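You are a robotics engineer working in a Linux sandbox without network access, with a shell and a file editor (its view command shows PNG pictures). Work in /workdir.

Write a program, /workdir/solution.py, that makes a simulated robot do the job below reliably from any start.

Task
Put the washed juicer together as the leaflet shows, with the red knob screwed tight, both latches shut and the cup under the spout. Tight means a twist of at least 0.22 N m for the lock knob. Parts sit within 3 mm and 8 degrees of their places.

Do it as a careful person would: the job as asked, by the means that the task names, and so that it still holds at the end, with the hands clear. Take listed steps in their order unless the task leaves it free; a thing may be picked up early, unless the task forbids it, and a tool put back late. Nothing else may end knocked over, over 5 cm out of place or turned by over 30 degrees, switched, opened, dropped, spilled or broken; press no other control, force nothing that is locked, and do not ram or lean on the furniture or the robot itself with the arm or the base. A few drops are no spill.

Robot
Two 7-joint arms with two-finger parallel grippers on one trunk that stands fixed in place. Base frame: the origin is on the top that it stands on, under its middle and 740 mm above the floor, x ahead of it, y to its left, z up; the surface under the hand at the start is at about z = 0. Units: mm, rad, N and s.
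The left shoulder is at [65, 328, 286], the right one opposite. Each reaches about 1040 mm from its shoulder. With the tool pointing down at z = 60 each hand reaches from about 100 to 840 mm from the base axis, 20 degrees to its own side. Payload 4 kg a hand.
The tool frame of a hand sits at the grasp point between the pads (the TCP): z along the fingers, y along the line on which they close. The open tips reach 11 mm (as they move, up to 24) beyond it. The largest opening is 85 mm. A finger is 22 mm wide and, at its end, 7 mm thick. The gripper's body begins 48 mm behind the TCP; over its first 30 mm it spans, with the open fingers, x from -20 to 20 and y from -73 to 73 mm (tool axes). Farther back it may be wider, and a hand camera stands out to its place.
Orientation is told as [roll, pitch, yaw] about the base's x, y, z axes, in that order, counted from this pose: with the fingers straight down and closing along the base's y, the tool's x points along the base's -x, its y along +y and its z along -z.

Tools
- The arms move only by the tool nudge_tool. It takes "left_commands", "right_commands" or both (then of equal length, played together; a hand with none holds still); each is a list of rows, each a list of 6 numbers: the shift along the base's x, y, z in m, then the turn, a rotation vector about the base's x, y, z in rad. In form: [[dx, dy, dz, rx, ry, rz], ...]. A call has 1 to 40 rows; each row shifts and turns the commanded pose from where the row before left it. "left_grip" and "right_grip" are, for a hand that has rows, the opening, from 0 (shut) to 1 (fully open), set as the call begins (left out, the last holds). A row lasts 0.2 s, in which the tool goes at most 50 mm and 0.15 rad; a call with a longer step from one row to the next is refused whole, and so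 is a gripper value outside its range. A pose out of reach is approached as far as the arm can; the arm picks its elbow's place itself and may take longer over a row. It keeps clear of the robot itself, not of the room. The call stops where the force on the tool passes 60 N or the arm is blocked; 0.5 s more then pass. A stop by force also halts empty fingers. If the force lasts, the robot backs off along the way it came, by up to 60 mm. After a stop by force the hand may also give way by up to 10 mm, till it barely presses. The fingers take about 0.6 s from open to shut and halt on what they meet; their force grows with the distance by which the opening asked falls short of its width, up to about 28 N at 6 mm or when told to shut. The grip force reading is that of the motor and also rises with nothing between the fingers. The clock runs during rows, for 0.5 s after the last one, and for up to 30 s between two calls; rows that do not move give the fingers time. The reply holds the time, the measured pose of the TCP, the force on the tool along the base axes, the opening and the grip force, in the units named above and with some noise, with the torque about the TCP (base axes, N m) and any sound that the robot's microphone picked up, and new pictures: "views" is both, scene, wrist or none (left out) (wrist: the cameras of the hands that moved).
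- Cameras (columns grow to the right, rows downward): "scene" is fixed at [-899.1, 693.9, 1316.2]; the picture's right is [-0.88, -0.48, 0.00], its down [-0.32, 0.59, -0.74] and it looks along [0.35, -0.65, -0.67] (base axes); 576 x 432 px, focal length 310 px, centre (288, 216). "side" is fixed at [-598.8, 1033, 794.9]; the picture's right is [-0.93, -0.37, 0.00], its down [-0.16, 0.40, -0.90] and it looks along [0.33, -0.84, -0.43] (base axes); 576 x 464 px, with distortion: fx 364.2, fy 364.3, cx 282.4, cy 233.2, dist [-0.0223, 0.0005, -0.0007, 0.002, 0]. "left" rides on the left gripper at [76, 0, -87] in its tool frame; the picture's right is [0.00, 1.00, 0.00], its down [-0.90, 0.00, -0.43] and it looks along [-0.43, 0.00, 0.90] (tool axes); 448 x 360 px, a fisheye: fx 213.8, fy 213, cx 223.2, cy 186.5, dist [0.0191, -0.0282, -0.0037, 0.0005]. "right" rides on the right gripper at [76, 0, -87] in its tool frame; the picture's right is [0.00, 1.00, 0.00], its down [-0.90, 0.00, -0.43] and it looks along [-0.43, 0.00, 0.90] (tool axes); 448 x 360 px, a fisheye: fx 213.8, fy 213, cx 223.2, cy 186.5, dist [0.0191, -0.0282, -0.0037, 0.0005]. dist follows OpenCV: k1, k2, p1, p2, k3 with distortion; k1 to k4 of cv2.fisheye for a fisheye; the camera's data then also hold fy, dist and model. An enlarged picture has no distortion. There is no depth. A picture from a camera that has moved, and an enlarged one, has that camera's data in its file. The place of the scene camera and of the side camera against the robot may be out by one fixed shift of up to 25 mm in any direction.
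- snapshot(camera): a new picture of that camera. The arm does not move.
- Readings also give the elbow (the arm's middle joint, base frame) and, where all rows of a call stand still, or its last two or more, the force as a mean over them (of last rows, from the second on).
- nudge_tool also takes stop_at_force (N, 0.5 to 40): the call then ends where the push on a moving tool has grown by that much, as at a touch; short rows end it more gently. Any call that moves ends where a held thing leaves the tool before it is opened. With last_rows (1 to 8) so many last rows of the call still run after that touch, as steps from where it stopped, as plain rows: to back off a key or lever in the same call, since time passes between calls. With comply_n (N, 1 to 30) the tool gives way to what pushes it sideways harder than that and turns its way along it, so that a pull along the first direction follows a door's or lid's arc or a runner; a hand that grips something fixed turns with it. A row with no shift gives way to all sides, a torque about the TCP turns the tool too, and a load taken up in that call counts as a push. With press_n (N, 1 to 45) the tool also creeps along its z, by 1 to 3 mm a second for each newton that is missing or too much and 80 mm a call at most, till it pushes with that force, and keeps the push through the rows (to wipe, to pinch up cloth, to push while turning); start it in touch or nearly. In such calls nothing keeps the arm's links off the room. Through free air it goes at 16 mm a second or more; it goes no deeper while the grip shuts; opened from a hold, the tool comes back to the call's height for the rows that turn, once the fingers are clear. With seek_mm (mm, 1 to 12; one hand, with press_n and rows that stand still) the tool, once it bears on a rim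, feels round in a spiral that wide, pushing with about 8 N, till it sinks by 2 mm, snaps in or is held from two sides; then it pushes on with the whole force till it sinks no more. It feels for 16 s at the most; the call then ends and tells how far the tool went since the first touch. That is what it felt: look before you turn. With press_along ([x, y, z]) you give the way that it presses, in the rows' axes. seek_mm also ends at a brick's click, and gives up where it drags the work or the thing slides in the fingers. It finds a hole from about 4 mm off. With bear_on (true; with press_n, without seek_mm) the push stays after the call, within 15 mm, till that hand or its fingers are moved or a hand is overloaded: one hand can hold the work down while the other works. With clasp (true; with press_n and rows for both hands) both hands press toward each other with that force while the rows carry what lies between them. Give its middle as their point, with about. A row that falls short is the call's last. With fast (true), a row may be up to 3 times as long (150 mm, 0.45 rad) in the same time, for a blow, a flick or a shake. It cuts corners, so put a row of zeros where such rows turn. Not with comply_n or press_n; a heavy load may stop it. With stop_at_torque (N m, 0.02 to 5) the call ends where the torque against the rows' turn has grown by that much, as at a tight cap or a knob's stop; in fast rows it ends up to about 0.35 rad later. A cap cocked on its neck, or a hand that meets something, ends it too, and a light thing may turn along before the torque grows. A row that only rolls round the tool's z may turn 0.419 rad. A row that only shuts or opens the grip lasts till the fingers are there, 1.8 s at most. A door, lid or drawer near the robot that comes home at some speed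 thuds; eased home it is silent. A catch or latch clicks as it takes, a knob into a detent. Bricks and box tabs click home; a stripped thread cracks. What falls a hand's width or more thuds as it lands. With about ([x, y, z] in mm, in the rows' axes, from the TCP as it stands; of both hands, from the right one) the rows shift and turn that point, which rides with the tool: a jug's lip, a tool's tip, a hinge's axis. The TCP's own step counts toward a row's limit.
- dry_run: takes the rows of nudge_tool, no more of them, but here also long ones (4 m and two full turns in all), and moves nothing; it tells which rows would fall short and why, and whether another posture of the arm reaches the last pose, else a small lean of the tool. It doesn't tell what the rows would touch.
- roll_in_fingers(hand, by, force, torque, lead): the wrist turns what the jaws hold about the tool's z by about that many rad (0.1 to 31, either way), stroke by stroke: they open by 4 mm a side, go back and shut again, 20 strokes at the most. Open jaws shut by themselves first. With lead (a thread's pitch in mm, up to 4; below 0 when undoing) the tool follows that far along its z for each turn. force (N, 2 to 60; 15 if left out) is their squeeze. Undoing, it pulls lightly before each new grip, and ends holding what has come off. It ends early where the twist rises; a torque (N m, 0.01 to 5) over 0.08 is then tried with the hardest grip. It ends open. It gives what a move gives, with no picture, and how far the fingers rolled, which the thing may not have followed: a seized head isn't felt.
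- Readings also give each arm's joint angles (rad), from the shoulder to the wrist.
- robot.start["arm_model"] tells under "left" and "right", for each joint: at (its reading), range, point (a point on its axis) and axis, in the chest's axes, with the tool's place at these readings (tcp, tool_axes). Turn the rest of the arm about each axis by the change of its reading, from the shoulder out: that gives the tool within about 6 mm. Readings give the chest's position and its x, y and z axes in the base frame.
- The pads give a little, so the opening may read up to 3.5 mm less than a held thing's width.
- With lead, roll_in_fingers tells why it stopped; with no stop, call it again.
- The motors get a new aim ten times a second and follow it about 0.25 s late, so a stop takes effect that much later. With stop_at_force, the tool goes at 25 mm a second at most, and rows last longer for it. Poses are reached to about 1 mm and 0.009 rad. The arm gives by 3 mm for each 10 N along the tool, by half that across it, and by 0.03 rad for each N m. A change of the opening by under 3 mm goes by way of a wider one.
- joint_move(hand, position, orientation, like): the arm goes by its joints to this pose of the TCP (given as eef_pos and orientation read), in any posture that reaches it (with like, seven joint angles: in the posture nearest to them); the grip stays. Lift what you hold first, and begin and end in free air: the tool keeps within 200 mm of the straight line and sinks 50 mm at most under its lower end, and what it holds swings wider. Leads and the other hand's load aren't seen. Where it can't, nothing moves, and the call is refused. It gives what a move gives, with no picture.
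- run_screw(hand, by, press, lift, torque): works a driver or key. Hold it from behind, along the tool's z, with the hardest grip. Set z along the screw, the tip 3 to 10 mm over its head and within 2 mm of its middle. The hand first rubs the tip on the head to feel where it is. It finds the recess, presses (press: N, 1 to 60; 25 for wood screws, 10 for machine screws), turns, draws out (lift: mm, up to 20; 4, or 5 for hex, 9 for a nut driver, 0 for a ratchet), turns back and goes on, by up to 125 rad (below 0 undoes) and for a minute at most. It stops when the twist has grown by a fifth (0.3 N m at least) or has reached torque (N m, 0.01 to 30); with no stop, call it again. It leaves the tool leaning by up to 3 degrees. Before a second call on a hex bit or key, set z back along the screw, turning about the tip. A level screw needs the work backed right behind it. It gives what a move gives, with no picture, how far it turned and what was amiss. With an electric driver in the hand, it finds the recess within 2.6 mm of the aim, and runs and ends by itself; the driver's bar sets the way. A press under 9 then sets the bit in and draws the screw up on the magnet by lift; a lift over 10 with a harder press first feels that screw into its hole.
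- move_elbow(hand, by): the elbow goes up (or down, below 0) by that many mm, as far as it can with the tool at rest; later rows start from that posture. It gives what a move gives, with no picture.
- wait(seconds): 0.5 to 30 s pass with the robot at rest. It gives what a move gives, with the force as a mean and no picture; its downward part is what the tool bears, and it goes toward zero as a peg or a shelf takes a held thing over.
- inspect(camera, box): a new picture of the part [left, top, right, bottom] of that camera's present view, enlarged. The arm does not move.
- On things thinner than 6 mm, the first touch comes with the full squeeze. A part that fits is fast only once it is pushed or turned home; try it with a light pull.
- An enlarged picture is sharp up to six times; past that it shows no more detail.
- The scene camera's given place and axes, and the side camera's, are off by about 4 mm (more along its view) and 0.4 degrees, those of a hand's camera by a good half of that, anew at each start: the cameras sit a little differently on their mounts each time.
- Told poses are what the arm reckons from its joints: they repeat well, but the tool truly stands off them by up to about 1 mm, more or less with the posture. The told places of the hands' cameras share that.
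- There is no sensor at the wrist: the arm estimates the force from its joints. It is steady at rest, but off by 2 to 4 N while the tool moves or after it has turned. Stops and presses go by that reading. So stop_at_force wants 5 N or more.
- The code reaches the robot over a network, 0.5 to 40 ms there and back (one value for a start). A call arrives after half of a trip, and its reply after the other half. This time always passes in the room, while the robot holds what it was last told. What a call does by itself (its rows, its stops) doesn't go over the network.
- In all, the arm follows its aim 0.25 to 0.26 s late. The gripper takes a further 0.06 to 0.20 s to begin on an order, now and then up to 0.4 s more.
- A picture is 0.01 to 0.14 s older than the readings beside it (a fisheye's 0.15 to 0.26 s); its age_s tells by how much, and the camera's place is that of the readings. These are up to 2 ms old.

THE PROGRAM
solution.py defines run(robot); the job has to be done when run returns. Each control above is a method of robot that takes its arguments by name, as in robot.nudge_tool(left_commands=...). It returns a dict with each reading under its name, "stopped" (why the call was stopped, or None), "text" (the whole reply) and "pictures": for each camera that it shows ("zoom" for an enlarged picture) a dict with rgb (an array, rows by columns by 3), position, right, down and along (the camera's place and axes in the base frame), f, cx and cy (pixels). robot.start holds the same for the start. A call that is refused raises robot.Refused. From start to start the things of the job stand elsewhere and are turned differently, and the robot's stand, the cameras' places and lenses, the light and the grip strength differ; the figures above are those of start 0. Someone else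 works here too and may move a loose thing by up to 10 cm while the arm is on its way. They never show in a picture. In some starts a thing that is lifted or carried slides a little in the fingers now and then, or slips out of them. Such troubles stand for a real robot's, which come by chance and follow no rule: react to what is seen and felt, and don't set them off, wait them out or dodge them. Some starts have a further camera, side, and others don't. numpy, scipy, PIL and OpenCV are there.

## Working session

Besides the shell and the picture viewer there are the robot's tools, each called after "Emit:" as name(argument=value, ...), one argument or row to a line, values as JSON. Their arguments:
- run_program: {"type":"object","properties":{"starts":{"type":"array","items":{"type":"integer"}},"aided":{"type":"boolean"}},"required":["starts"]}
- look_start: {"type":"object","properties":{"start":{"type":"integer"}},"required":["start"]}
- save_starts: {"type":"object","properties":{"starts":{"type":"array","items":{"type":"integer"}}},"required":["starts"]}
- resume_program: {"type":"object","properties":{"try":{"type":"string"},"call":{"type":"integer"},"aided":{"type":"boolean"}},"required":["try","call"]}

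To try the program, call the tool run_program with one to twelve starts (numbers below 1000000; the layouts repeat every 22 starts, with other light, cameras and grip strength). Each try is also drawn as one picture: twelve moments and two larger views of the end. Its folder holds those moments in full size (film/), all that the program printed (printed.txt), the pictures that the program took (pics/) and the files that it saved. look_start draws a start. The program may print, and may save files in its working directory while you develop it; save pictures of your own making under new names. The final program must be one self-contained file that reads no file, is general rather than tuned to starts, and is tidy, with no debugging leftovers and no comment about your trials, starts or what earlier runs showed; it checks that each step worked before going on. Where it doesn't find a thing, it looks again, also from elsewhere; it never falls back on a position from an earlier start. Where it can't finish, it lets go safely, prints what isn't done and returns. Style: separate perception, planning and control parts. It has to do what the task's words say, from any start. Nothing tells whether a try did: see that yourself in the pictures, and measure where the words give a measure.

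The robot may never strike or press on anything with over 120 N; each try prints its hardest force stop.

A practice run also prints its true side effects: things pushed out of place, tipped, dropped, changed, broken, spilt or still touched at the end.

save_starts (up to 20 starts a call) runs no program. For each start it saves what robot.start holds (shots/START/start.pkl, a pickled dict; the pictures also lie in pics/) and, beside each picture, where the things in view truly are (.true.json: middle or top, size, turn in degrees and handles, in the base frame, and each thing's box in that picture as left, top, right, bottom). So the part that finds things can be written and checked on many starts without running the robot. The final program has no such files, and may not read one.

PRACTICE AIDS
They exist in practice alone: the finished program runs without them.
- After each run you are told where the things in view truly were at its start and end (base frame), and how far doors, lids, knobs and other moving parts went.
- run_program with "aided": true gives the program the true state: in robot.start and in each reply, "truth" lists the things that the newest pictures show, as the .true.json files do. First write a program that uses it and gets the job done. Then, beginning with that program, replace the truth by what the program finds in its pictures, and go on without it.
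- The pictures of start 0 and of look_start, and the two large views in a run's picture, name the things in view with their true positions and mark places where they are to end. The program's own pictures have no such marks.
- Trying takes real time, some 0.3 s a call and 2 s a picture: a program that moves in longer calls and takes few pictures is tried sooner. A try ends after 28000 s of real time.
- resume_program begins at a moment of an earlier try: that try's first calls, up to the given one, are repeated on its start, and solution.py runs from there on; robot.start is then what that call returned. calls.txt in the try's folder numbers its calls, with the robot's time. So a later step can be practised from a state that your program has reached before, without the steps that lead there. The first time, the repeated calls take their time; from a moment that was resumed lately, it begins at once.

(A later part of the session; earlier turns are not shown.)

```bash
cd /workdir && cat src/e_search.py
```

```text
from d_vision import *

# ======================================================================================
# Perception, part 2: finding a shape near where it is expected
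# ======================================================================================


def grid(counts):
    return np.stack(np.meshgrid(*(np.arange(-n, n + 1) for n in counts), indexing="ij"), -1).astype(float)


def likely_poses(views, shape, pose, span, swing, others, about, keep=3):
    """The poses that suit the views best, within `span` mm and `swing` rad in the x-y plane of `about`."""
    traces = [t for t in (Trace(v, shape, pose, others, 5.0, 90) for v in views) if len(t)]
    if not traces:
        return []
    held = inverse(about) @ pose
    lever = max(np.linalg.norm(apply(held, t.points)[:, :2], axis=1).mean() for t in traces)
    pixel = min(t.view.scale(apply(pose, t.points.mean(0))) for t in traces)

    def poses(moves):
        out = np.tile(np.eye(4), (len(moves), 1, 1))
        out[:, :3, :3], out[:, :2, 3] = axis_turns(2, moves[:, 2] / lever), moves[:, :2]
        return about @ out @ held

    def merit(moves, step):
        chunks = np.array_split(moves, len(moves) // 400 + 1)
        return np.concatenate([sum(t.response(poses(chunk), round(0.45 * step / pixel, 1)).sum(-1) for t in traces)
                               for chunk in chunks])

    step = max(span / 7, swing * lever / 10, 3 * pixel)
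    moves = grid([math.ceil(span / step)] * 2 + [math.ceil(swing * lever / step)]) * step
    merits = merit(moves.reshape(-1, 3), step).reshape(moves.shape[:-1])
    peaks = merits == ndimage.maximum_filter(merits, 3)
    best = moves[peaks][np.argsort(-merits[peaks])[:keep]]
    while step > 3 * pixel:
        step /= 2
        around = grid((2, 2, 2 if swing else 0)).reshape(-1, 3) * step
        best = [move + around[merit(move + around, step).argmax()] for move in best]
    return list(poses(np.array(best)))


Finding = collections.namedtuple("Finding", "pose score points")
CERTAIN, SURE, LIKELY, DOUBTFUL, FAINT = 0.85, 0.7, 0.52, 0.4, 0.3
STANDING = (5, 5, 0.7, 0.004, 0.004, 0.1)
LYING = (5, 5, 1.0, 0.025, 0.025, 0.1)
IN_FINGERS = (2.5, 2.5, 0.6, 0.02, 0.03, 0.08)
TWISTED = (2.0, 1.0, 1.5, 0.03, 0.04, 0.06)


def locate(views, shape, pose, span, swing, loose, others=None, about=None, enough=SURE):
    """The best fit of the shape around `pose`; see `likely_poses` and `fit`."""
    about = pose if about is None else about
    best = Finding(pose, 0.0, 0)
    for start in likely_poses(views, shape, pose, span, swing, others, about):
        if best.score < enough and (not best.points or gap(start, best.pose)[0] > 1.0):
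            found = fit(views, shape, start, loose, others, about=start @ inverse(pose) @ about)
            best = max(best, Finding(found, *agreement(views, shape, found, others)), key=lambda finding: finding.score)
    return best


# ======================================================================================
# Perception, part 3: finding things anywhere on the table
# ======================================================================================

CELL = 2.5
LEVEL = 8.0


def level_edges(view, known):
    """The view's edges as they would run on a level plane, times their weight, and that weight."""
    field = view.field(0)
    angle = np.arctan2(field[..., 1], field[..., 0]) / 2
    u, v = ((np.indices(view.size[::-1])[::-1] - view.centre[:, None, None]) / view.f).astype(np.float32)
    axes = view.pose[:3, :3].astype(np.float32)
    across = np.dstack([np.cos(angle), np.sin(angle), -u * np.cos(angle) - v * np.sin(angle)]) @ axes[:2].T
    doubled = 2 * np.arctan2(across[..., 1], across[..., 0])
    steepness = -(axes[2, 0] * u + axes[2, 1] * v + axes[2, 2]) / np.sqrt(1 + u * u + v * v)
    weight = np.clip(steepness - 0.3, 0, 1) ** 2 * (1 - cv2.dilate(view.covered(np.concatenate([known, view.blockers])), None, iterations=3))
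    blur = CELL * view.f / view.eye[2]
    strength = np.hypot(field[..., 0], field[..., 1]) * weight * math.sqrt(1 + blur * blur / 2.5)
    return cv2.GaussianBlur(np.dstack([strength * np.cos(doubled), strength * np.sin(doubled), weight]), (0, 0), blur)


@functools.lru_cache(maxsize=None)
def top_edges(shape):
    """Points on the edges that show from above, and the way that each runs."""
    corners = shape.triangles.reshape(-1, 3)
    reach = np.abs(corners[:, :2]).max() * 1.4
    above = View(dict(rgb=np.zeros((200, 200, 3), np.uint8), f=100 * 1500 / reach, cx=100, cy=100,
                      position=(0, 0, 1500), right=(1, 0, 0), down=(0, -1, 0), along=(0, 0, -1)))
    trace = Trace(above, shape, np.eye(4), step=0.5, most=5000)
    keep = np.flatnonzero(np.abs(trace.along[:, 2]) < 0.85)
    keep = keep[np.linspace(0, len(keep) - 1, 110).astype(int)]
    return trace.points[keep], np.arctan2(trace.along[keep, 1], trace.along[keep, 0])


class Overview:
    """The edges of many views, laid on level planes over a patch of the table, with known things left out."""

    def __init__(self, views, low, high, known):
        self.views, self.low = views, np.array(low, float)
        self.count = np.ceil((np.array(high) - low) / CELL).astype(int)
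        self.layers = [(view, level_edges(view, known)) for view in views]
        self._levels = {}

    def level(self, number):
        """The two halves of the edge field on one level, each indexed by x and y."""
        if number not in self._levels:
            plane = np.array([[0, CELL, self.low[0]], [CELL, 0, self.low[1]], [0, 0, number * LEVEL], [0, 0, 1]])
            total = np.zeros((*self.count, 3), np.float32)
            for view, layer in self.layers:
                lens = np.array([[view.f, 0, view.centre[0]], [0, view.f, view.centre[1]], [0, 0, 1]])
                total += cv2.warpPerspective(layer, lens @ inverse(view.pose)[:3] @ plane, tuple(self.count[::-1]),
                                             flags=cv2.INTER_LINEAR | cv2.WARP_INVERSE_MAP)
            self._levels[number] = np.moveaxis(total[..., :2] / (total[..., 2:] + 0.05), -1, 0).astype(np.float16, order="C")
        return self._levels[number].astype(np.float32)

    def candidates(self, shape, period, most, yaws=None):
        """The upright poses at which the shape's edges are borne out best."""
        points, headings = top_edges(shape)
        lever = np.linalg.norm(points[:, :2], axis=1).mean()
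        stride = 2 if lever > 55 else 1
        if yaws is None:
            yaws = np.linspace(0, period, math.ceil(period * lever / (1.6 * CELL * stride)) or 1, endpoint=False)
        pad = int(np.linalg.norm(points[:, :2], axis=1).max() / CELL / stride) + 2
        numbers = np.round(points[:, 2] / LEVEL).astype(int)
        numbers = np.where(numbers > 18, numbers // 4 * 4 + 1, numbers)
        fields = {n: [np.pad(cv2.blur(plane, (stride * 2 - 1,) * 2)[::stride, ::stride], pad) for plane in self.level(n)]
                  for n in set(numbers)}
        rows, columns = -(-self.count // stride)
        best, best_yaw = np.full((rows, columns), -np.inf, np.float32), np.zeros((rows, columns), np.float32)
        for yaw in yaws:
            total = np.zeros_like(best)
            cells = np.round(apply(turn(z=yaw), points)[:, :2] / CELL / stride).astype(int) + pad
            for (i, j), number, heading in zip(cells, numbers, 2 * (headings + yaw)):
                for plane, share in zip(fields[number], (-math.cos(heading), -math.sin(heading))):
                    cv2.scaleAdd(plane[i:i + rows, j:j + columns], share, total, total)
            best_yaw[total > best] = yaw
            best = np.maximum(best, total)
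        peaks = np.argwhere(best == ndimage.maximum_filter(best, int(lever / CELL / stride) + 3))
        peaks = peaks[np.argsort(-best[tuple(peaks.T)])[:most]]
        return np.array([upright(*(self.low + peak * CELL * stride), 0, best_yaw[tuple(peak)]) for peak in peaks])

    def clutter(self, known):
        """Points on low things that no known footprint accounts for."""
        busy = (cv2.blur((np.hypot(*self.level(1)) > 0.75).astype(np.float32), (5, 5)) > 0.35).astype(np.uint8)
        explained = np.zeros_like(busy)
        for outline in known:
            cv2.fillConvexPoly(explained, ((outline - self.low) / CELL).astype(np.int32)[..., ::-1].copy(), 1)
        busy[cv2.dilate(explained, None, iterations=9) > 0] = 0
        spots = self.low + 2 * CELL * np.argwhere(busy[::2, ::2])
        return np.concatenate([ring(spots, z) for z in (4, 14, 24)])


def unlikeness(seen, tint):
    """0 to 1: how far a colour is from the tint, which may show paler or deeper."""
    if seen is None:
        return 0.0
    off = np.linalg.norm(seen - np.outer(np.linspace(0.7, 2.7, 21), tint), axis=1).min()
    return 1 - math.exp(-(off / 0.11) ** 2)


def locate_resting(view, part, pose, span, others):
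    """The best fit of a part that may have slid and turned on the table; a wrong colour lowers its score."""
    turns = bool(part.period) or math.sin(tilt_of(pose)) > 0.3
    swing = min(span * 1.3 / part.radius, 0.3) if turns else 0
    loose = np.multiply(STANDING if is_upright(pose) else LYING, (1, 1, 1, 1, 1, turns))
    found = locate([view], part.shape, pose, span, swing, loose, others, shift(*apply(pose, part.middle)[:2]))
    shown = part.colours if unit(view.eye - pose[:3, 3]) @ pose[:3, 2] > 0.3 else part.colours[:1]
    unlike = max([unlikeness(view.tint(shape.solid(found.pose)), tint) for shape, tint in shown] + [0])
    return found._replace(score=found.score * (1 - 0.5 * unlike))


def evidence(finding):
    """How many more points speak for a finding than against it."""
    return (2 * finding.score - 1) * finding.points


def keyed(view, part, pose, others):
    """The pose, turned about the part's axis to where the view bears out its key."""
    if part.key is None or not is_upright(pose):
        return pose
    poses = [pose @ turn(z=angle) for angle in np.linspace(-part.period / 2, part.period / 2, 21)]
    best = max(poses, key=lambda option: Trace(view, part.key, option, others, 2.0).response(option, 1.0).sum())
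    return fit([view], part.key, best, (0, 0, 0, 0, 0, 0.05), others, (3, 2))


def recognise(views, part, start, others):
    """Fits the part around `start` in each view by itself, as cameras may disagree, and pools what they tell."""
    middle = apply(start, part.middle)
    views = [view for view in views if view.inside(view.project(middle), -0.3 * part.radius / view.scale(middle))]
    findings = [locate_resting(view, part, start, 9, others) for view in views]
    framed = [view.inside(view.project(apply(start, part.shape.skin(8.0)))).mean() for view in views]
    weights = [f.score ** 3 * f.points * share ** 3 for f, share in zip(findings, framed)]
    points = sum(f.points for f in findings)
    if not sum(weights):
        return Finding(start, 0.0, points)
    x, y, change, score = np.average([(*f.pose[:2, 3], yaw_of(f.pose @ inverse(start)), f.score) for f in findings], 0, weights)
    return Finding(frame((x, y, start[2, 3]), rot(UP * change) @ start[:3, :3]), score * points / (points + 6), points)


def footprint(shape, pose):
    return cv2.convexHull(apply(pose, shape.triangles.reshape(-1, 3))[:, :2].astype(np.float32))


def search(overview, part, rest, things, plausible, yaws=None):
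    """The likeliest place of the part in that rest among the known things; `plausible` rates poses from 0 to 1."""
    solids = np.concatenate([shape.solid(pose) for shape, pose in things])
    taken = [footprint(shape, pose) for shape, pose in things if shape not in (LATCH, MOTOR.shape, MAST)]
    best, tries = Finding(None, LIKELY - 0.03, 0), 6 if part.radius > 70 else 16
    starts = overview.candidates(rest.shape, rest.period, 80, yaws) @ rest.pose
    for start in sorted(starts, key=lambda pose: plausible(pose) < 0.82):
        middle = apply(start, part.middle)
        vacant = all(cv2.pointPolygonTest(outline, middle[:2].tolist(), True) < -10 for outline in taken)
        if tries and vacant and best.score < min(SURE, plausible(start)):
            near = np.linalg.norm(solids[:, 0, :2] - middle[:2], axis=1) < part.radius + 330
            found = recognise(overview.views, part, start, solids[near])
            found = found._replace(score=found.score * plausible(start))
            best = found if found.score > best.score + 0.03 else best
            tries -= 1
    return best


def locate_held(view, part, pose, tool):
    """The best fit of a part in the fingers, where it may have slid, swung or twisted; a wide swing needs good evidence."""
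    pads = tool @ turn(x=math.pi / 2)
    unmoved = fit([view], part.shape, pose, IN_FINGERS, reaches=(12, 8, 5, 3, 2, 1.5), about=pads)
    best = Finding(unmoved, *agreement([view], part.shape, unmoved))
    for span, swing, about, loose in ((5, 0.1, pads, IN_FINGERS), (3, 0.14, tool, TWISTED), (16, 0.55, pads, IN_FINGERS)):
        if best.score < CERTAIN:
            start = best.pose if best.score > DOUBTFUL and about is tool else pose
            again = locate([view], part.shape, start, span, swing, loose, about=about, enough=CERTAIN)
            best = again if again.score > best.score + 0.03 + 0.3 * gap(again.pose, best.pose)[1] else best
    return best


def locate_seated(views, part, seat, others):
    """The best fit of a part at its seat, or short of it on the way in."""
    loose = (*part.play, 0.03, 0.03, 0.04 if part.period else 0)
    way_out = np.eye(3)[part.play.argmax()] * (-1 if part is DRAWER else 1)
    best = Finding(seat, 0.0, 0)
    for short in (0, 4, 8, 13, 19):
        if best.score < CERTAIN:
            pose = fit(views, part.shape, seat @ shift(*short * way_out), loose, others, (7, 4, 2.5, 1.5))
            found = Finding(pose, *agreement(views, part.shape, pose, others))
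            best = found if found.score > best.score + 0.04 else best
    return best
```

```bash
cd /workdir && cat src/j_job.py src/h_arms.py
```

```text
from i_looking import *

# ======================================================================================
# Control, part 4: the job
# ======================================================================================

TRIES_PER_STEP = 12
TRIES_AT_SEAT = 4
SCREWING_CALLS = 7
THREAD_PITCH = 1.25
TIGHTENING_TORQUE, LEAST_TORQUE = 0.32, 0.26


class Job:
    def __init__(self, robot):
        self.arms = Arms(robot)
        self.scene, self.lookout = self.arms.scene, Lookout(self.arms)
        self.failed = collections.defaultdict(list)

    def ready(self, name):
        """The hand, with the table to itself and its camera's seat known."""
        hand = self.arms.use(name)
        if not hand.calibrated:
            self.lookout.calibrate(hand)
        return hand

    # ---- taking and leaving

    def take(self, part, pick):
        """Picks the part up; tells whether it stood as the plan had it."""
        scene, lookout = self.scene, self.lookout
        hand, grasp = self.ready(pick.hand), pick.grasp
        tool = scene.pose(part) @ grasp.tool
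        self.arms.travel(hand, shift(*pick.lift) @ tool, pick.opening, [tool])
        lookout.look_round(hand, part)
        above, around = hand.tool, scene.cloud(tool[:3, 3], 300, part.name)
        for span in (14, 6):
            tool = lookout.sight(hand, part, span) @ grasp.tool
            way_in = np.array([shift(*share * pick.lift) @ tool for share in (0.4, 0.2, 0.1, 0)])
            if gap(hand.tool, tool)[1] > 0.35 or scene.clearance(way_in, pick.opening, around).min() < 0.5:
                hand.go(above, within=2.0)
                return False
            hand.go(way_in[0], within=1.2)
        self.seize(hand, part, grasp, tool)
        hand.follow([shift(*pick.lift) @ tool], 18)
        self.check_load(hand)
        return True

    def check_load(self, hand):
        if not self.lookout.sight_load(hand):
            raise Mishap(f"the {hand.load.part.name} cannot be made out in the fingers")

    def seize(self, hand, part, grasp, tool):
        """Brings the open fingers round the part and shuts them."""
        hand.go(tool, 5, 0.8, stop_at_force=10)
        hand.clasp(grasp.width, part.squeeze)
        note("shut", hand.width, grasp.width, hand.grip_force)
        if not max(grasp.width - 5, 1.0) < hand.width < grasp.width + 3.5 or hand.grip_force < LEAST_HOLD:
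            raise Mishap(f"the fingers missed the {part.name}")
        self.scene.take(part)
        hand.load = Load(part, inverse(grasp.tool), grasp)

    def let_go(self, hand, opening, far=False):
        if hand.load is not None:
            self.scene.put(hand.load.part, hand.tool @ hand.load.pose)
            hand.load = None
        hand.grip(opening)
        way = way_out(hand.tool, far)
        hand.follow(way[1:-2], 10)
        hand.follow(way[-1:], 25)

    def carry(self, hand, place):
        """Takes the load to where its way into the place begins."""
        tools = [hand.holding_at(shift(*offset) @ place.target) for offset in (*place.lead, (0, 0, 0))]
        self.arms.travel(hand, tools[0], onward=tools[1:])

    def set_down(self, hand, place):
        part, _, grasp = hand.load
        self.carry(hand, place)
        doubt = 2 if self.lookout.sight_load(hand) else 25
        hand.follow([hand.holding_at(shift(z=8 + doubt) @ place.target)], 20)
        hand.follow([hand.holding_at(shift(z=1 - doubt) @ place.target)], 2, stop_at_force=7)
        self.let_go(hand, place.opening, not grasp.fits)
        self.scene.put(part, slid(place.target, self.scene.pose(part)))
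        self.lookout.sight(hand, part, 8)

    def hand_over(self, giver, meeting):
        """Passes the load to the other hand in the air. Whatever happens, one hand ends parked and empty."""
        arms, scene, part = self.arms, self.scene, giver.load.part
        arms.travel(giver, giver.holding_at(meeting.pose))
        self.check_load(giver)
        tool = giver.tool @ giver.load.pose @ meeting.grasp.tool
        leaving, opening = arms.hold_still(giver), meeting.opening
        try:
            arms.travel(leaving, tool @ shift(z=-HAND_OVER_RUN), opening, [tool])
            leaving.go(tool @ shift(z=-35), 12, 1.0, stop_at_force=10)
            self.seize(leaving, part, meeting.grasp, tool)
            leaving, opening = giver, meeting.release
        finally:
            leaving.load = None
            leaving.grip(opening)
            leaving.follow([leaving.tool @ shift(z=-HAND_OVER_RUN)], 15)
            arms.leave_alone(leaving)
        self.check_load(arms.busy)

    # ---- fitting

    def aim(self, hand, place):
        """Lines the load up above its seat; gives the seat."""
        part = hand.load.part
        for _ in range(3):
            self.check_load(hand)
            self.lookout.sight_seat(hand, part)
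            seat = self.scene.nearest_seat(part, hand.tool @ hand.load.pose)
            above = hand.holding_at(shift(*place.lead[0]) @ seat)
            distance, angle = gap(hand.tool, above)
            note("aim", distance, angle)
            if distance < 4 and angle < 0.05:
                break
            hand.go(above, within=1.0)
        return seat

    def push_in(self, hand, lead, seat, feeling):
        """Brings the load along the lead and presses it in; tells whether it went all the way."""
        part, tool = hand.load.part, hand.holding_at(seat)
        if len(lead) > 1:
            inward = -unit(lead[1] * (1, 1, 0))
            hand.go(shift(*lead[0]) @ tool, within=1.0)
            hand.go(shift(*lead[1]) @ tool, 5, stop_at_force=12)
            hand.follow([shift(*(inward * 2 + UP * lead[1, 2])) @ tool], 3, stop_at_force=10)
        else:
            inward = -UP
            hand.go(shift(z=part.mouth + 4) @ tool, 5, stop_at_force=12)
            hand.follow([shift(z=-2 if part.push else -0.7) @ tool], 2, stop_at_force=9)
        note("in", part, Finding(hand.tool @ hand.load.pose, 0, 0), hand.tool[:3, 3] - tool[:3, 3], hand.force, hand.stopped, hand.heard)

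        def short():
            return (tool[:3, 3] - hand.tool[:3, 3]) @ inward

        if feeling and short() > 2.5:
            hand.press(inward, 9, seek_mm=4)
            note("sought", hand.tool[:3, 3] - tool[:3, 3], hand.force, hand.stopped, hand.heard)
        for _ in range(4 if part.push else 0):
            before = short()
            hand.press(inward, part.push)
            note("pressed", part, Finding(hand.tool @ hand.load.pose, 0, 0), hand.tool[:3, 3] - tool[:3, 3], hand.force, hand.stopped, hand.heard)
            if before - short() < 0.5 or short() < -3:
                break
        return short() < 4

    def fit_in(self, hand, place):
        """Puts the load into its seat, and takes it out for another try where it is not home."""
        part, _, grasp = hand.load
        self.carry(hand, place)
        for attempt in range(TRIES_AT_SEAT):
            seat = self.aim(hand, place)
            if self.push_in(hand, place.lead, shift(z=part.thread) @ seat, attempt > 0):
                if part.thread:
                    self.screw(hand, seat)
                self.let_go(hand, place.opening)
                if self.lookout.is_home(hand, part):
                    self.scene.assembly.append(part.name)
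                    return
                hand.go(shift(z=45) @ self.scene.pose(part) @ grasp.tool, within=1.0)
                self.seize(hand, part, grasp, self.scene.pose(part) @ grasp.tool)
                if part.thread:
                    self.unscrew(hand)
            self.pull_out(hand, place.lead, seat)
        raise Mishap(f"the {part.name} does not go in")

    def pull_out(self, hand, lead, seat):
        tool = frame(hand.holding_at(seat)[:3, 3], hand.tool[:3, :3])
        if not hand.follow([shift(*offset) @ tool for offset in lead[::-1]], 8):
            raise Mishap(f"the {hand.load.part.name} is stuck")

    def screw(self, hand, seat):
        part, hand.load = hand.load.part, None
        self.scene.put(part, seat)
        for call in range(SCREWING_CALLS):
            turned = hand.roll(31, TIGHTENING_TORQUE if call < SCREWING_CALLS - 2 else LEAST_TORQUE, THREAD_PITCH)
            note("rolled", turned, hand.stopped, hand.tool[:3, 3])
            if "twist" in hand.stopped and turned < 0.5:
                return
        raise Mishap(f"the {part.name} does not get tight")

    def unscrew(self, hand):
        for _ in range(SCREWING_CALLS):
            hand.roll(-31, 2 * TIGHTENING_TORQUE, -THREAD_PITCH)
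            note("unrolled", hand.stopped, hand.tool[:3, 3], hand.width)
            if hand.width < hand.load.grasp.width + 2:
                return
        raise Mishap(f"the {hand.load.part.name} does not come off")

    # ---- the steps

    def get_ready(self):
        for name in HANDS:
            self.arms.park(self.arms.use(name))
        self.lookout.survey()
        return True

    def assemble(self, part):
        """Takes one more move towards fitting the part; tells whether it is home."""
        move = plan_step(self.scene, part, self.failed[part])
        if move is None:
            self.scene.clutter = self.scene.clutter[:0]
            raise Mishap(f"there is no way to handle the {part.name}")
        pick, place, home, meeting = move
        note("plan", part.name, pick.hand, pick.opening, pick.lift, pick.grasp.tool[:3, 3], pick.grasp.tool[:3, 2], pick.grasp.width, place.lead, place.opening, home)
        try:
            if self.take(part, pick):
                if meeting is not None:
                    self.hand_over(self.arms.busy, meeting)
                (self.fit_in if home else self.set_down)(self.arms.busy, place)
        except Mishap:
            self.failed[part].append(pick.grasp)
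            raise
        return part.name in self.scene.assembly

    def shut_latch(self, side):
        """Pushes one latch home with the shut fingers; tells whether it took."""
        scene = self.scene
        plan = plan_latch(scene, side)
        if plan is None:
            raise Mishap("there is no way to reach the latch")
        hand, before = self.ready(plan[0]), scene.pose(MOTOR)
        self.arms.travel(hand, shift(z=60) @ before @ plan[1][0], 0, before @ plan[1][[0, -1]])
        self.lookout.sight_assembly(hand, apply(scene.pose(MOTOR), (0, 0, 180)), 70)
        tools = scene.pose(MOTOR) @ plan[1]
        hand.go(tools[0], 5, 1.0, stop_at_force=10)
        hand.follow(tools[1:], 3, stop_at_force=25)
        clicked = "click" in hand.heard
        note("latch", side, (inverse(tools[-1]) @ hand.tool)[:3, 3], hand.force, hand.stopped, hand.heard)
        hand.follow([shift(*12 * side * scene.pose(MOTOR)[:3, 0]) @ hand.tool], 6)
        hand.follow([shift(z=60) @ hand.tool], 25)
        shut = self.lookout.is_shut(hand, side) or clicked
        if shut:
            scene.put_latch(side, 0.0)
        return shut

    def steps(self):
        """The leaflet's steps, each as its name and a call that tells whether it is done."""
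        steps = [(f"fit the {part.name}", functools.partial(self.assemble, part)) for part in PARTS]
        latches = [(f"shut the latch {where}", functools.partial(self.shut_latch, side))
                   for side, where in ((1, "by the spout"), (-1, "opposite the spout"))]
        after_cover = PARTS.index(COVER) + 1
        return [("find the parts", self.get_ready)] + steps[:after_cover] + latches + steps[after_cover:]

    # ---- the whole

    def free_hand(self):
        """Stands what the busy hand holds on the table, or opens it and backs off."""
        hand = self.arms.busy
        if hand.load is not None:
            part, held, grasp = hand.load
            place = plan_set_down(self.scene, hand.name, hand.tool[:3, 3], part, grasp._replace(tool=inverse(held)))
            if place is not None:
                return self.set_down(hand, place)
            hand.follow([shift(z=-hand.tool[2, 3]) @ hand.tool], 5, stop_at_force=7)
        self.let_go(hand, hand.width + 10)

    def achieve(self, step):
        """Tries a step till it is done, and takes stock after each mishap."""
        trouble = None
        for _ in range(TRIES_PER_STEP):
            try:
                if trouble is not None:
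                    self.free_hand()
                    self.lookout.survey(trouble)
                    trouble = None
                if step():
                    return
            except Mishap as mishap:
                note("MISHAP", mishap)
                print(f"Trying again: {mishap}.")
                trouble = self.arms.busy.tool[:3, 3]
        raise Lost("too many tries failed")

    def work(self):
        steps = self.steps()
        try:
            while steps:
                self.achieve(steps[0][1])
                del steps[0]
        except Lost as reason:
            note("GIVING UP", reason)
            print(f"Giving up, {reason}. Not done: {'; '.join(name for name, _ in steps)}.")
        self.withdraw()

    def withdraw(self):
        """Leaves the hands empty and clear of the work."""
        hand = self.arms.busy
        try:
            if hand.load is not None:
                self.free_hand()
            self.arms.park(hand)
        except Mishap as mishap:
            print(f"The {hand.name} hand could not withdraw: {mishap}.")


def run(robot):
    Job(robot).work()
from g_control import *

# ======================================================================================
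# Control, part 2: moving both arms about
# ======================================================================================

BERTHS = (20, 12, 6)


def note(*words):
    pass


class Arms:
    """Both hands. One works at a time, while the other waits aside."""

    def __init__(self, robot):
        self.hands = {name: Hand(robot, name) for name in HANDS}
        self.scene = Scene({name: Arm(robot.start, name) for name in HANDS})
        self.scene.idle = {name: self.balls(hand) for name, hand in self.hands.items()}

    @property
    def busy(self):
        return self.hands.get(self.scene.busy)

    def balls(self, hand):
        return self.scene.arms[hand.name].balls(hand.tool, hand.elbow)

    def use(self, name):
        """Gives the table over to one hand."""
        if self.scene.busy not in (None, name):
            self.park(self.busy)
        self.scene.busy = name
        return self.hands[name]

    def park(self, hand):
        rest = self.scene.rest_pose(hand.name)
        if gap(hand.tool, rest)[0] > 5:
            self.travel(hand, rest)
        self.scene.idle[hand.name] = self.scene.rest_balls(hand.name)

    def hold_still(self, hand):
        """Leaves a hand where it is, with its load, for the other to work round; gives that other hand."""
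        shape = hand_shape(round(hand.width))
        self.scene.things["still hand"] = (shape if hand.load is None else shape + hand.load.part.shape.moved(hand.load.pose), hand.tool)
        self.scene.idle[hand.name] = self.balls(hand)
        self.scene.busy = other_hand(hand.name)
        return self.busy

    def leave_alone(self, hand):
        """Parks a hand that has been working at the other one, which then has the table to itself."""
        staying = self.hands[other_hand(hand.name)]
        try:
            self.park(self.hold_still(staying))
        finally:
            self.scene.idle[hand.name] = self.balls(hand)
            self.scene.busy = staying.name
            del self.scene.things["still hand"]

    def travel(self, hand, goal, opening=None, onward=()):
        """Takes the hand, with what it holds, through free air to the goal, from where it is to go `onward`."""
        last_posture = self.scene.posture_before(hand.name, [goal, *onward])
        if last_posture is None:
            raise Mishap(f"the {hand.name} hand cannot reach its goal")
        load = None if hand.load is None else apply(hand.load.pose, hand.load.part.shape.skin(8.0))
        for berth in BERTHS:
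            transit = Transit(self.scene, hand.name, hand.tool, goal, hand.width, load, berth)
            way = transit.way(hand.posture, last_posture)
            if way:
                break
        else:
            self.swing_over(hand, goal, last_posture)
        note("berth", berth) if berth < 20 else None
        while way:
            way = way[self.advance(hand, transit, way):]
        if opening is not None and abs(opening - hand.width) > 1.5:
            hand.grip(opening)
        hand.go(goal, within=2.0)

    def advance(self, hand, transit, way):
        """Goes along the way as far as the joints can run straight, else a little by rows; tells by how many poses."""
        for count in range(len(way), 0, -1):
            if transit.runs_straight((hand.tool, hand.posture), way[count - 1]) and hand.swing(*way[count - 1]):
                return count
        note("by rows")
        if not hand.follow([tool for tool, _ in way[:3]], 32, 0.11):
            raise Mishap(f"the {hand.name} hand was stopped: {hand.stopped}")
        return 3

    def swing_over(self, hand, goal, posture):
        """Goes high above everything, where no lower way is found."""
        note("NO WAY; swinging")
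        start, end = (shift(z=max(0, 360 - pose[2, 3])) @ pose for pose in (hand.tool, goal))
        hand.follow([start], 30)
        above = self.scene.posture_before(hand.name, [end, goal])
        if not hand.swing(end, posture if above is None else above):
            raise Mishap(f"the {hand.name} hand finds no way")
        hand.follow([goal], 30)
```

```bash
cd /workdir && cat src/g_control.py src/c_models.py
```

```text
from f_planning import *

# ======================================================================================
# Control, part 1: one hand
# ======================================================================================

ROWS_PER_CALL = 40
STILL = [0.0] * 6
LEAST_HOLD = 3.0
Load = collections.namedtuple("Load", "part pose grasp")


class Mishap(Exception):
    """Something did not go as planned; another try may work."""


class Lost(Exception):
    """The job cannot be finished."""


def rows_along(poses, step, spin):
    """Rows through the poses, of up to `step` mm and `spin` rad each, that start and end gently."""
    marks = np.cumsum([0] + [max(distance / step, angle / spin, 1e-9) for distance, angle in map(gap, poses, poses[1:])])
    shares = np.ones(1) if marks[-1] <= 1 else np.r_[0.5, np.ones(math.ceil(marks[-1]) - 1), 0.5]
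    places = np.interp(np.cumsum(shares) / shares.sum() * marks[-1], marks, np.arange(len(poses)))
    index = np.minimum(places.astype(int), len(poses) - 2)
    stops = [poses[0]] + [between(poses[k], poses[k + 1], place - k) for k, place in zip(index, places)]
    return [[*map(float, (b[:3, 3] - a[:3, 3]) / 1000), *map(float, rotvec(b[:3, :3] @ a[:3, :3].T))]
            for a, b in zip(stops, stops[1:])]


class Hand:
    """One arm with its gripper and its camera."""

    def __init__(self, robot, name):
        self.robot, self.name = robot, name
        self.load = None
        self.mount, self.calibrated = np.eye(4), False
        self.read(robot.start)
        self.lens = robot.start["pictures"][name]
        self.camera = inverse(self.tool) @ camera_pose(self.lens)

    def read(self, reply):
        own = {key[len(self.name) + 1:]: value for key, value in reply.items() if key.startswith(self.name + "_")}
        self.tool = frame(own["eef_pos"], Rotation.from_euler("xyz", own["orientation"]).as_matrix() @ TOOL_DOWN)
        self.posture, self.elbow = np.array(own["joint angles"]), np.array(own["elbow"])
        self.width, self.grip_force, self.force = own["width"], own["grip_force"], np.array(own["contact_force"])
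        self.stopped, self.heard = reply.get("stopped") or "", str(reply.get("heard") or "")
        if self.load is not None and ("left the tool" in self.stopped or self.width < self.load.grasp.width / 3):
            part, self.load = self.load.part, None
            raise Mishap(f"the {part.name} slipped out of the fingers")

    def nudge(self, rows, opening=None, **options):
        if opening is not None:
            options[f"{self.name}_grip"] = float(np.clip(opening / FULL_OPENING, 0, 1))
        self.read(self.robot.nudge_tool(**{f"{self.name}_commands": rows}, **options))

    def grip(self, opening):
        self.nudge([STILL], opening)

    def clasp(self, width, squeeze):
        """Shuts the fingers by `squeeze` past the width of a thing, and by a little more if that gives no hold."""
        self.grip(width - squeeze)
        if self.grip_force < LEAST_HOLD:
            self.grip(width - squeeze - 3.1)

    def follow(self, poses, step=42.0, spin=0.135, opening=None, **options):
        """Runs through the poses; tells whether nothing stopped the hand."""
        rows = rows_along([self.tool, *poses], step, spin)
        for k in range(0, len(rows), ROWS_PER_CALL):
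            self.nudge(rows[k:k + ROWS_PER_CALL], None if k else opening, **options)
            if self.stopped:
                return False
        return True

    def go(self, pose, step=25.0, within=0.45, **options):
        """Moves straight to the pose and corrects what is left over."""
        for _ in range(3):
            distance, angle = gap(self.tool, pose)
            if distance < within and angle < within / 60:
                break
            if not self.follow([pose], step, 0.11, **options):
                raise Mishap(f"the {self.name} hand was stopped: {self.stopped}")
        if gap(self.tool, pose)[0] > 4:
            raise Mishap(f"the {self.name} hand falls short of its aim")

    def swing(self, pose, posture):
        """Moves by the joints; tells whether the robot found a way."""
        orientation = Rotation.from_matrix(pose[:3, :3] @ TOOL_DOWN).as_euler("xyz")
        try:
            self.read(self.robot.joint_move(hand=self.name, position=pose[:3, 3].tolist(),
                                            orientation=orientation.tolist(), like=posture.tolist()))
        except self.robot.Refused:
            return False
        if self.stopped:
            raise Mishap(f"the {self.name} hand was stopped: {self.stopped}")
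        return True

    def press(self, direction, force, rows=5, **options):
        self.nudge([STILL] * rows, press_n=force, press_along=unit(direction).tolist(), **options)

    def roll(self, by, torque, lead):
        """Turns what is between the fingers, stroke by stroke; tells by how much."""
        reply = self.robot.roll_in_fingers(hand=self.name, by=by, force=15, torque=torque, lead=lead)
        self.read(reply)
        return abs(reply["fingers rolled"])

    def holding_at(self, pose):
        """The tool's pose that puts its load at `pose`."""
        return pose @ inverse(self.load.pose)

    def picture(self, middle, half):
        """An enlarged view of the square about `middle`, both given as tangents from the camera's axis."""
        along = np.linspace(-half, half, 9)
        sides = middle + np.array([[(-half, t) for t in along], [(t, -half) for t in along],
                                   [(half, t) for t in along], [(t, half) for t in along]])
        off_axis = np.arctan(np.linalg.norm(sides, axis=-1, keepdims=True))
        bent = off_axis * np.polyval([*self.lens["dist"][::-1], 1], off_axis ** 2)
        pixels = unit(sides) * bent * (self.lens["f"], self.lens["fy"]) + (self.lens["cx"], self.lens["cy"])
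        size = np.array(self.lens["rgb"].shape[1::-1])
        low = np.clip((pixels[0, :, 0].max(), pixels[1, :, 1].max()), 4, size - 28)
        high = np.clip((pixels[2, :, 0].min(), pixels[3, :, 1].min()), low + 24, size - 4)
        reply = self.robot.inspect(camera=self.name, box=np.r_[low, high].round().astype(int).tolist())
        fingers = hand_shape(round(min(self.width, FULL_OPENING)), 8, 0.8).solid(self.tool)
        return View(reply["pictures"]["zoom"], self.mount, fingers)

    def look(self, points, margin):
        """An enlarged view of the points and of all within `margin` of them."""
        local = apply(inverse(self.tool @ self.camera @ self.mount), np.reshape(points, (-1, 3)))
        local = (local[:, None] + margin * np.vstack([np.eye(3), -np.eye(3)])).reshape(-1, 3)
        tangents = np.clip(local[:, :2] / np.maximum(local[:, 2:], 20), (-1.3, -1.15), (1.3, 0.9))
        return self.picture((tangents.min(0) + tangents.max(0)) / 2, max(np.ptp(tangents, axis=0).max() / 2, 0.1))
from b_shapes import *

# ======================================================================================
# Models: the gripper, the fixed surroundings and the parts of the juicer
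# ======================================================================================

FULL_OPENING = 85.0
PAD_HALF_WIDTH = 11.0


def finger_reach(opening):
    """How far the fingertips stand beyond the TCP."""
    return math.sqrt(57.15 ** 2 - (opening / 2 - 5.5) ** 2) - 32.6


@functools.lru_cache(maxsize=None)
def hand_boxes(opening):
    """The half of the hand on the tool's +y side, as poses and half sizes of boxes."""
    half, tip = opening / 2, finger_reach(opening)
    elbow = (55 + 7 * min(opening / 40, 1), -67 - 24 * opening / FULL_OPENING)

    def block(x, y, z):
        return shift(*np.mean([x, y, z], 1)), np.ptp([x, y, z], axis=1) / 2

    def link(a, b, half_width, half_thickness):
        along = np.subtract(b, a)
        pose = shift(0, *np.add(a, b) / 2) @ turn(x=-math.atan2(*along))
        return pose, (half_width, half_thickness, np.linalg.norm(along) / 2 + half_thickness / 2)

    boxes = [block((-11, 11), (half, half + 7), (tip - 38, tip)),
             block((-7.5, 7.5), (half + 7, half + 13), (tip - 42, tip - 6.5)),
             link((half + 6, tip - 43), (half + 27, tip - 50), 14, 6),
             link((13, -81), (half + 7.6, tip - 46), 19, 6.5),
             link((half + 25.5, tip - 50), elbow, 13.5, 7),
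             link((30, -100), elbow, 13, 9),
             block((-17, 17), (0, 30), (-70, -49)),
             block((-30, 30), (0, 42), (-100, -70)),
             block((-40, 40), (0, 42), (-135, -100)),
             block((-55, -30), (0, 16), (-126, -85)),
             block((35, 102), (0, 17), (-135, -83)),
             block((30, 86), (0, 47), (-180, -131)),
             block((-46, 46), (0, 46), (-355, -131))]
    return np.array([pose for pose, _ in boxes]), np.array([size for _, size in boxes], float)


@functools.lru_cache(maxsize=None)
def hand_shape(opening, boxes=None, margin=0.0):
    """The hand in the tool's frame, or only so many of its boxes from the fingertips on."""
    mirror = np.diag([1.0, -1, 1, 1])
    return functools.reduce(Shape.__add__, (Shape.box(*np.outer(size + margin, (-1, 1))).moved(side @ pose @ side)
                                            for pose, size in list(zip(*hand_boxes(opening)))[:boxes]
                                            for side in (np.eye(4), mirror)))


MAST = (Shape.lathe([(51, 0), (51, 62)]) + Shape.box((-110, 72), (-28, 28), (60, 107))
        + Shape.lathe([(19, 100), (19, 800)]))
ARM_FOOT = Shape.lathe([(48, 0), (48, 200), (62, 250), (62, 345)]) + Shape.box((-72, 0), (-38, 38), (0, 95))
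TABLE_FRONT = -110.0

Grasp = collections.namedtuple("Grasp", "tool width spare cost fits", defaults=[True])
LEANS = np.radians([0, 10, -10, 20, -20, 30, -30, 42, -42])
ALL_ROUND = np.radians(np.arange(0, 360, 15))


def pinches(centre, closing, width, bite, floor, spare=26.0, cost=0.0, leans=LEANS, along=-UP):
    """Grasps that close on `centre`, with the tips up to `bite` beyond it and never below `floor`.

    The part's own shape lets the fingers open by `spare` more than its `width`.
    """
    out = []
    for side, lean in itertools.product((1, -1), leans):
        lean *= side
        aside = np.clip(lean * 17, -6, 6) if centre[2] - floor < bite + 4 else 0.0
        depth = min(bite, (centre[2] - floor - (PAD_HALF_WIDTH - abs(aside)) * abs(math.sin(lean))) / math.cos(lean))
        tool = tool_frame(centre, along, side * np.asarray(closing, float)) @ turn(y=lean)
        tool = tool @ shift(aside, 0, depth - finger_reach(width))
        out.append(Grasp(tool, width, min(spare, FULL_OPENING - width), cost + (lean / 0.45) ** 2))
    return out


def across(height, width, bite, floor, angles=ALL_ROUND[:12], **more):
    """Grasps across the axis of a part that stands on it."""
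    return [g for a in angles for g in pinches((0, 0, height), polar(1, a), width, bite, floor, **more)]


def makeshift(grasps):
    """The grasps, marked as good for moving the part on the table but not for fitting it."""
    return [grasp._replace(fits=False) for grasp in grasps]


def waist(height, width, bite, angles=ALL_ROUND[:12]):
    """Ways to pinch a round part across its axis, each as a centre, a closing line, a width and a bite."""
    return [((0, 0, height), polar(1, a), width, bite) for a in angles]


Rest = collections.namedtuple("Rest", "pose shape period")


def rests_of(shape, period):
    """The ways in which a shape can stay on the table: upright, and as it lies once it has tipped over."""
    weight, rests = shape.centre_of_weight(), [Rest(np.eye(4), shape, period)]
    for quarter in range(1 if period < math.pi else 4):
        tilts = rot(np.outer(np.radians(np.arange(200)), polar(1, (quarter + 1) * math.pi / 2)))
        height = ((weight - shape.triangles.reshape(-1, 3)) @ tilts[:, 2].T).max(0)
        for k in range(40, 170 if quarter else 181):
            if height[k] == height[k - 15:k + 16].min() < min(height[k - 15:k].max(), height[k:k + 16].max()) - 0.5:
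                pose = frame(UP * height[k], tilts[k]) @ shift(*-weight)
                rests.append(Rest(pose, shape.moved(pose), period if k == 180 else 2 * math.pi))
    return rests


GREY, GREEN, RED, ORANGE = (0.005, 0.02), (-0.11, 0.15), (0.33, 0.02), (0.32, 0.1)


class Part:
    """A loose part. Its origin is at the middle of its foot; `seat` is its place in the frame of its `mate`.

    period: the turn after which it fits again, 0 for a round part
    hover, mouth: from how high it comes to its seat, and how far from home it begins to fit closely
    thread: how far it goes in by screwing
    play: how far it may stay out of its seat along x, y and z if it is not home
    push: the force that presses it home
    squeeze: by how much the fingers close past its width
    waists: where it can be pinched when it has fallen over (see `waist`)
    twins: turns about its middle after which it looks nearly the same
    key: the few edges that tell how it is turned, if it looks round otherwise (see `Shape.showing`)
    tint, badge: its colour (see View.tint), and a mark on its top as its shape and colour
    """

    def __init__(self, name, shape, grasps=(), mate=None, seat=(0, 0, 0), period=2 * math.pi, hover=0.0, mouth=0.0,
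                 thread=0.0, play=(0.8, 0.8, 5), push=12.0, squeeze=FULL_OPENING, waists=(), twins=(), key=None,
                 tint=GREY, badge=None):
        self.name, self.shape, self.grasps, self.mate = name, shape, list(grasps), mate
        self.seat, self.period, self.hover, self.mouth, self.thread = shift(*seat), period, hover, mouth, thread
        self.play, self.push, self.squeeze = np.array(play, float), push, squeeze
        self.colours = [colour for colour in ((shape, tint), badge) if colour and colour[1]]
        corners = shape.triangles.reshape(-1, 3)
        self.middle = (corners.min(0) + corners.max(0)) / 2
        self.radius = np.linalg.norm(corners - self.middle, axis=1).max()
        self.height = corners[:, 2].max()
        self.box = self.middle + CUBE_CORNERS * (corners.max(0) - self.middle)
        self.waists, self.rests, self.key = waists, rests_of(shape, period), key and shape.showing(key)
        self.twins = [shift(*self.middle) @ twin @ shift(*-self.middle) for twin in (np.eye(4), *twins)]

    def turns(self):
        """The turns about its axis that leave it looking the same."""
        return np.arange(0, 2 * math.pi - 0.01, self.period) if self.period else ALL_ROUND


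def motor_shape():
    def wall(radius):
        corner = polar(radius, np.linspace(-math.acos(42 / radius), 0, 9))[:, :2] - (0, 80)
        return np.vstack([corner, stadium(radius, 80)[:SIDES // 2 + 1], corner[::-1] * (-1, 1)])

    deck = Shape.prism(np.vstack([wall(69.5), [(-42, -80), (42, -80)]]), 9, 95).showing(
        lambda x, y, z: (np.abs(x) < 42.1) & (y < -79))
    shaft = Shape.loft([ring(hexagon(12), 112), ring(hexagon(12), 128.4), ring(hexagon(9.6), 130)])
    return (deck + Shape.prism(np.vstack([wall(72), wall(69.5)[::-1]]), 5, 100).showing(lambda x, y, z: z > 6)
            + Shape.lathe([(72, 5), (72, 9)], 80).showing(lambda x, y, z: (z < 6) | ((np.abs(x) < 42) & (y < 0)))
            + Shape.lathe([(20, 94), (20, 112.7), (18, 114.7)]) + shaft + Shape.lathe([(3.9, 125), (3.9, 143), (2.9, 144)])
            + Shape.lathe([(36, 0), (36, 11), (33, 11), (33, 8)]).moved(shift(COASTER))
            + Shape.box((-88, 88), (-87, -49), (43, 57)).plain() + Shape.box((-14, 14), (60, 79), (28, 52)).plain())


def bowl_shape():
    wall = Shape.lathe([(68, 0), (68, 8), (72, 8), (72, 45), (69.8, 45), (69.8, 6.3), (65, 6.3), (65, 0)], 80, hollow=True)
    well = Shape.lathe([(58.7, 0), (58.7, 20.5), (56, 20.5), (56, 3), (20.9, 3), (20.9, 0)], hollow=True)
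    spout = Shape.lathe([(11, 71), (11, 84.5), (8, 84.5), (8, 107), (7, 108)]).moved(shift(z=20) @ turn(y=math.pi / 2))
    return (wall.showing(lambda x, y, z: (z > 7) | (np.hypot(x, y - np.clip(y, -80, 0)) > 66))
            + well.showing(lambda x, y, z: (z > 2) | (np.hypot(x, y) < 30))
            + Shape.box((-30, 30), (-131.8, -85), (2.9, 3)).showing(lambda x, y, z: z > 2.95)
            + spout.showing(lambda x, y, z: x > 72) + Shape.lathe([(66, 0.5), (66, 1.5)], 80).plain())


def cover_shape():
    dome = [(54.5 + 17.5 * math.cos(a), 15 + 24.5 * math.sin(a)) for a in np.linspace(0, 1.5, 7)]
    chute = Shape.lathe([(29.1, 32), (29.1, 64), (26.5, 64), (26.5, 80), (23.4, 80), (23.4, 32)], hollow=True, clear=True)
    lug = Shape.box((69.3, 80), (-80, -56), (6, 15.5))
    return (Shape.lathe([(67, 0), (67, 5.9), (71.9, 6)] + dome, 80, clear=True, smooth=True)
            + chute.showing(lambda x, y, z: (z > 33) | (np.hypot(x, y) < 25)) + lug + lug.moved(shift(-149.3)))


def cup_shape():
    rim = [(28.35 + 1.17 * math.cos(a), 79.5 + 1.17 * math.sin(a)) for a in np.linspace(-1.57, 4.19, 12)]
    floor = Shape.lathe([(23, 2.9), (23, 3)], clear=True).showing(lambda x, y, z: z > 2.95)
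    return Shape.lathe([(23.1, 0), (28.5, 79)], clear=True, smooth=True) + floor + Shape.lathe(rim, hollow=True, smooth=True)


def drawer_shape():
    outer, inner = rounded(39.8, 32, 3.7), rounded(37.3, 29.5, 1.3)
    return (Shape.loft([ring(outer, 0), ring(outer, 78), ring(inner, 78), ring(inner, 3)], clear=True)
            + Shape.pebble((0, -44.5, 47.5), (24, 27, 16), 2.5))


def coupling_shape():
    flange, outer, top, hole = stadium(19.6), *(hexagon(flats, SIDES) for flats in (24.2, 21.6, 13))
    return Shape.loft([ring(flange, 0), ring(flange, 4), ring(outer, 4), ring(outer, 14.5), ring(top, 16),
                       ring(hole, 16), ring(hole, 0)], hollow=True)


def basket_shape():
    profile = [(31.5, 0), (31.5, 2), (51.4, 34), (54.4, 34), (54.4, 38), (50.4, 38), (50.4, 34), (30, 3), (18.1, 3), (18.1, 12)]
    hole = hexagon(25.5, SIDES)
    return Shape.loft([ring(stadium(r), z) for r, z in profile] + [ring(hole, 12), ring(hole, 0)], hollow=True)


def tip_shape():
    outlet, bore = (Shape.lathe([(radius, -0.01), (radius, 1)]).showing(lambda x, y, z: z < 0) for radius in (4.9, 8.35))
    return (Shape.pebble((0, 0, 12.6), (33, 25, 25.2), 4.3) + ARROW + outlet.moved(shift(7.9))
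            + bore.moved(shift(-16.5, 0, 12.6) @ turn(y=math.pi / 2)))


def knob_shape():
    return Shape.lathe([(4.27, 16), (4.27, 1), (5.3, 0), (12.9, 0), (13.9, 1), (13.9, 21), (12.9, 22), (5.1, 22), (5.1, 21.5)])


COASTER = 107.0
HEX = math.pi / 3
X, Y = np.eye(3)[:2]
FLIP = turn(y=math.pi)
ARROW = Shape.prism([(-5, -4.75), (7.9, 0), (-5, 4.75)], 24, 25.21).showing(lambda x, y, z: z > 25)
MOTOR = Part("motor unit", motor_shape())
DRAWER = Part("pulp drawer", drawer_shape(),
              pinches((0, -51, 47.5), (1, 0, 0), 24, 7, 20, leans=np.radians([20, 30, 42, 55]))
              + pinches((0, -30.7, 68), (0, 1, 0), 2.5, 10, 57.5, cost=0.2)
              + across(70, 64, 12, 58, angles=[math.pi / 2], cost=0.2)
              + [g for side in (1, -1) for g in pinches((38.5 * side, 0, 68), (1, 0, 0), 2.5, 12, 50, cost=0.4)],
              MOTOR, (0, -112.6, 9.7), hover=100, play=(1.5, 5, 0.5), push=8, tint=GREEN,
              waists=[((x, 0, 14), Y, 64, 10) for x in (-26, 0, 26)] + [((0, 18, z), X, 79.6, 10) for z in (20, 58)]
              + [((0, -50, 47.5), X, 24, 8)])
CUP = Part("cup", cup_shape(), across(72, 55.4, 12, 50), MOTOR, (COASTER, 0, 8), period=0, hover=110, mouth=6,
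           play=(4, 4, 0.5), push=0, squeeze=2.8, waists=waist(30, 49.5, 9) + waist(14, 47.5, 9), tint=None)
BOWL = Part("bowl", bowl_shape(),
            pinches((0, -57.3, 13), (0, 1, 0), 3, 9, 5) + pinches((-70.9, -40, 33), (1, 0, 0), 2.5, 14, 12, 13, cost=1.5),
            MOTOR, (0, 0, 95), hover=65, mouth=21, waists=[((0, -51.4, 1.5), Y, 67, 8)], tint=GREEN)
TIP = Part("spout tip", tip_shape(),
           pinches((0, 0, 12.6), (0, 1, 0), 25, 9, 3) + pinches((0, 0, 12.6), (1, 0, 0), 33, 9, 3, cost=0.2)
           + makeshift(across(12.6, 37.8, 9, 3, angles=np.radians([34, -34, 46, -46]), cost=3)),
           BOWL, (101, 0, 7.5), hover=60, mouth=24, play=(5, 0.8, 0.8), badge=(ARROW, GREEN),
           waists=[((0, 0, 12.6), closing, width, 4) for closing, width in ((X, 33), (Y, 25), (UP, 25.2))],
           twins=[turn(z=end) @ turn(x=k * math.pi / 2) for end in (math.pi, 0) for k in range(4) if end or k])
COLLAR = Part("seal collar", Shape.lathe([(28, 0), (28, 9), (25.1, 15), (20.7, 15), (20.7, 1.5), (22.2, 0)], hollow=True),
              across(6, 56, 5, 1.8), MOTOR, (0, 0, 98), period=0, hover=62, mouth=18, waists=waist(4, 56, 4),
              twins=[FLIP], tint=ORANGE)
COUPLING = Part("coupling", coupling_shape(), across(10, 24.2, 5, 5.5, angles=np.arange(3) * HEX),
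                MOTOR, (0, 0, 114), period=HEX, hover=45, mouth=16, waists=waist(2, 39.2, 4))
BASKET = Part("basket", basket_shape(), across(8, 36.2, 4, 4.5, spare=5.5, leans=LEANS[:5], cost=-2)
              + makeshift(g for a in ALL_ROUND for g in pinches(polar(50.5, a, 32), polar(1, a, -0.66), 5, 16, 8, cost=4,
                                                                along=-polar(0.66, a, 1), leans=LEANS[:5])),
              COUPLING, (0, 0, 4), period=HEX, hover=42, mouth=13, push=0, waists=waist(1, 63, 1.5),
              key=lambda x, y, z: np.hypot(x, y) < 16)
KNOB = Part("lock knob", knob_shape(),
            across(13, 28, 9, 3, leans=LEANS[:1]) + makeshift(across(13, 28, 9, 3, leans=LEANS[1:])),
            MOTOR, (0, 0, 130), period=0, hover=42, mouth=7, thread=7.5, push=5, waists=waist(8, 28, 5), twins=[FLIP],
            tint=RED)
COVER = Part("cover", cover_shape(), across(54, 58.2, 9, 43, angles=np.radians([75, 90, 105])),
             BOWL, (0, 0, 39), hover=42, mouth=8, tint=None)
DISH = Part("feed dish", Shape.lathe([(30.6, 0), (30.6, 11), (52, 14.4), (55.1, 30), (52.5, 30), (49.8, 18),
                                      (27.3, 15.4), (27.3, 0)], hollow=True),
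            [g for a in ALL_ROUND for g in pinches(polar(52.7, a, 25), polar(1, a, -0.2), 2.6, 6, 19.5,
                                                   along=-polar(0.2, a, 1), leans=LEANS[:7])],
            COVER, (0, 0, 64), period=0, hover=34, mouth=17, push=0, waists=waist(5, 61.2, 4), tint=GREEN)
PUSHER = Part("pusher", Shape.lathe([(19.5, 0), (22.1, 3), (22.1, 52), (28.9, 52), (28.9, 56.8), (14, 56.8), (14, 83), (11, 86)]),
              across(71, 28, 10, 59), COVER, (0, 0, 28), period=0, hover=85, mouth=56, push=8,
              waists=waist(32, 44.2, 8) + waist(14, 44.2, 8))
PARTS = (DRAWER, CUP, BOWL, TIP, COLLAR, COUPLING, BASKET, KNOB, COVER, DISH, PUSHER)
LEAFLET = Part("leaflet", Shape.prism([(-96.5, 0), (96.5, 0), (96.5, 265)], -210, 210)
               .moved(frame(rotation=[[0, 0, 1], [1, 0, 0], [0, 1, 0]]))
               .showing(lambda x, y, z: np.abs(z - (y + 96.5) * 265 / 193) < 1), tint=None)

LATCH = (Shape.box((-0.3, 3.3), (-12.6, 12.6), (0, 104)) + Shape.pebble((-2.6, 0, 105.7), (13.2, 26, 9), 1.5)
         + Shape.pebble((7, 0, 107), (8, 26, 6.2), 1.5))
LATCH_HEAD = (10.8, 0, 109)
LATCH_OPEN = math.radians(30)


def latch_pose(side, angle):
    """The latch on the motor unit's +x (side 1) or -x side (side -1), standing off by `angle`."""
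    return shift(0, -68, 50) @ turn(z=0 if side > 0 else math.pi) @ shift(83) @ turn(y=angle)
```

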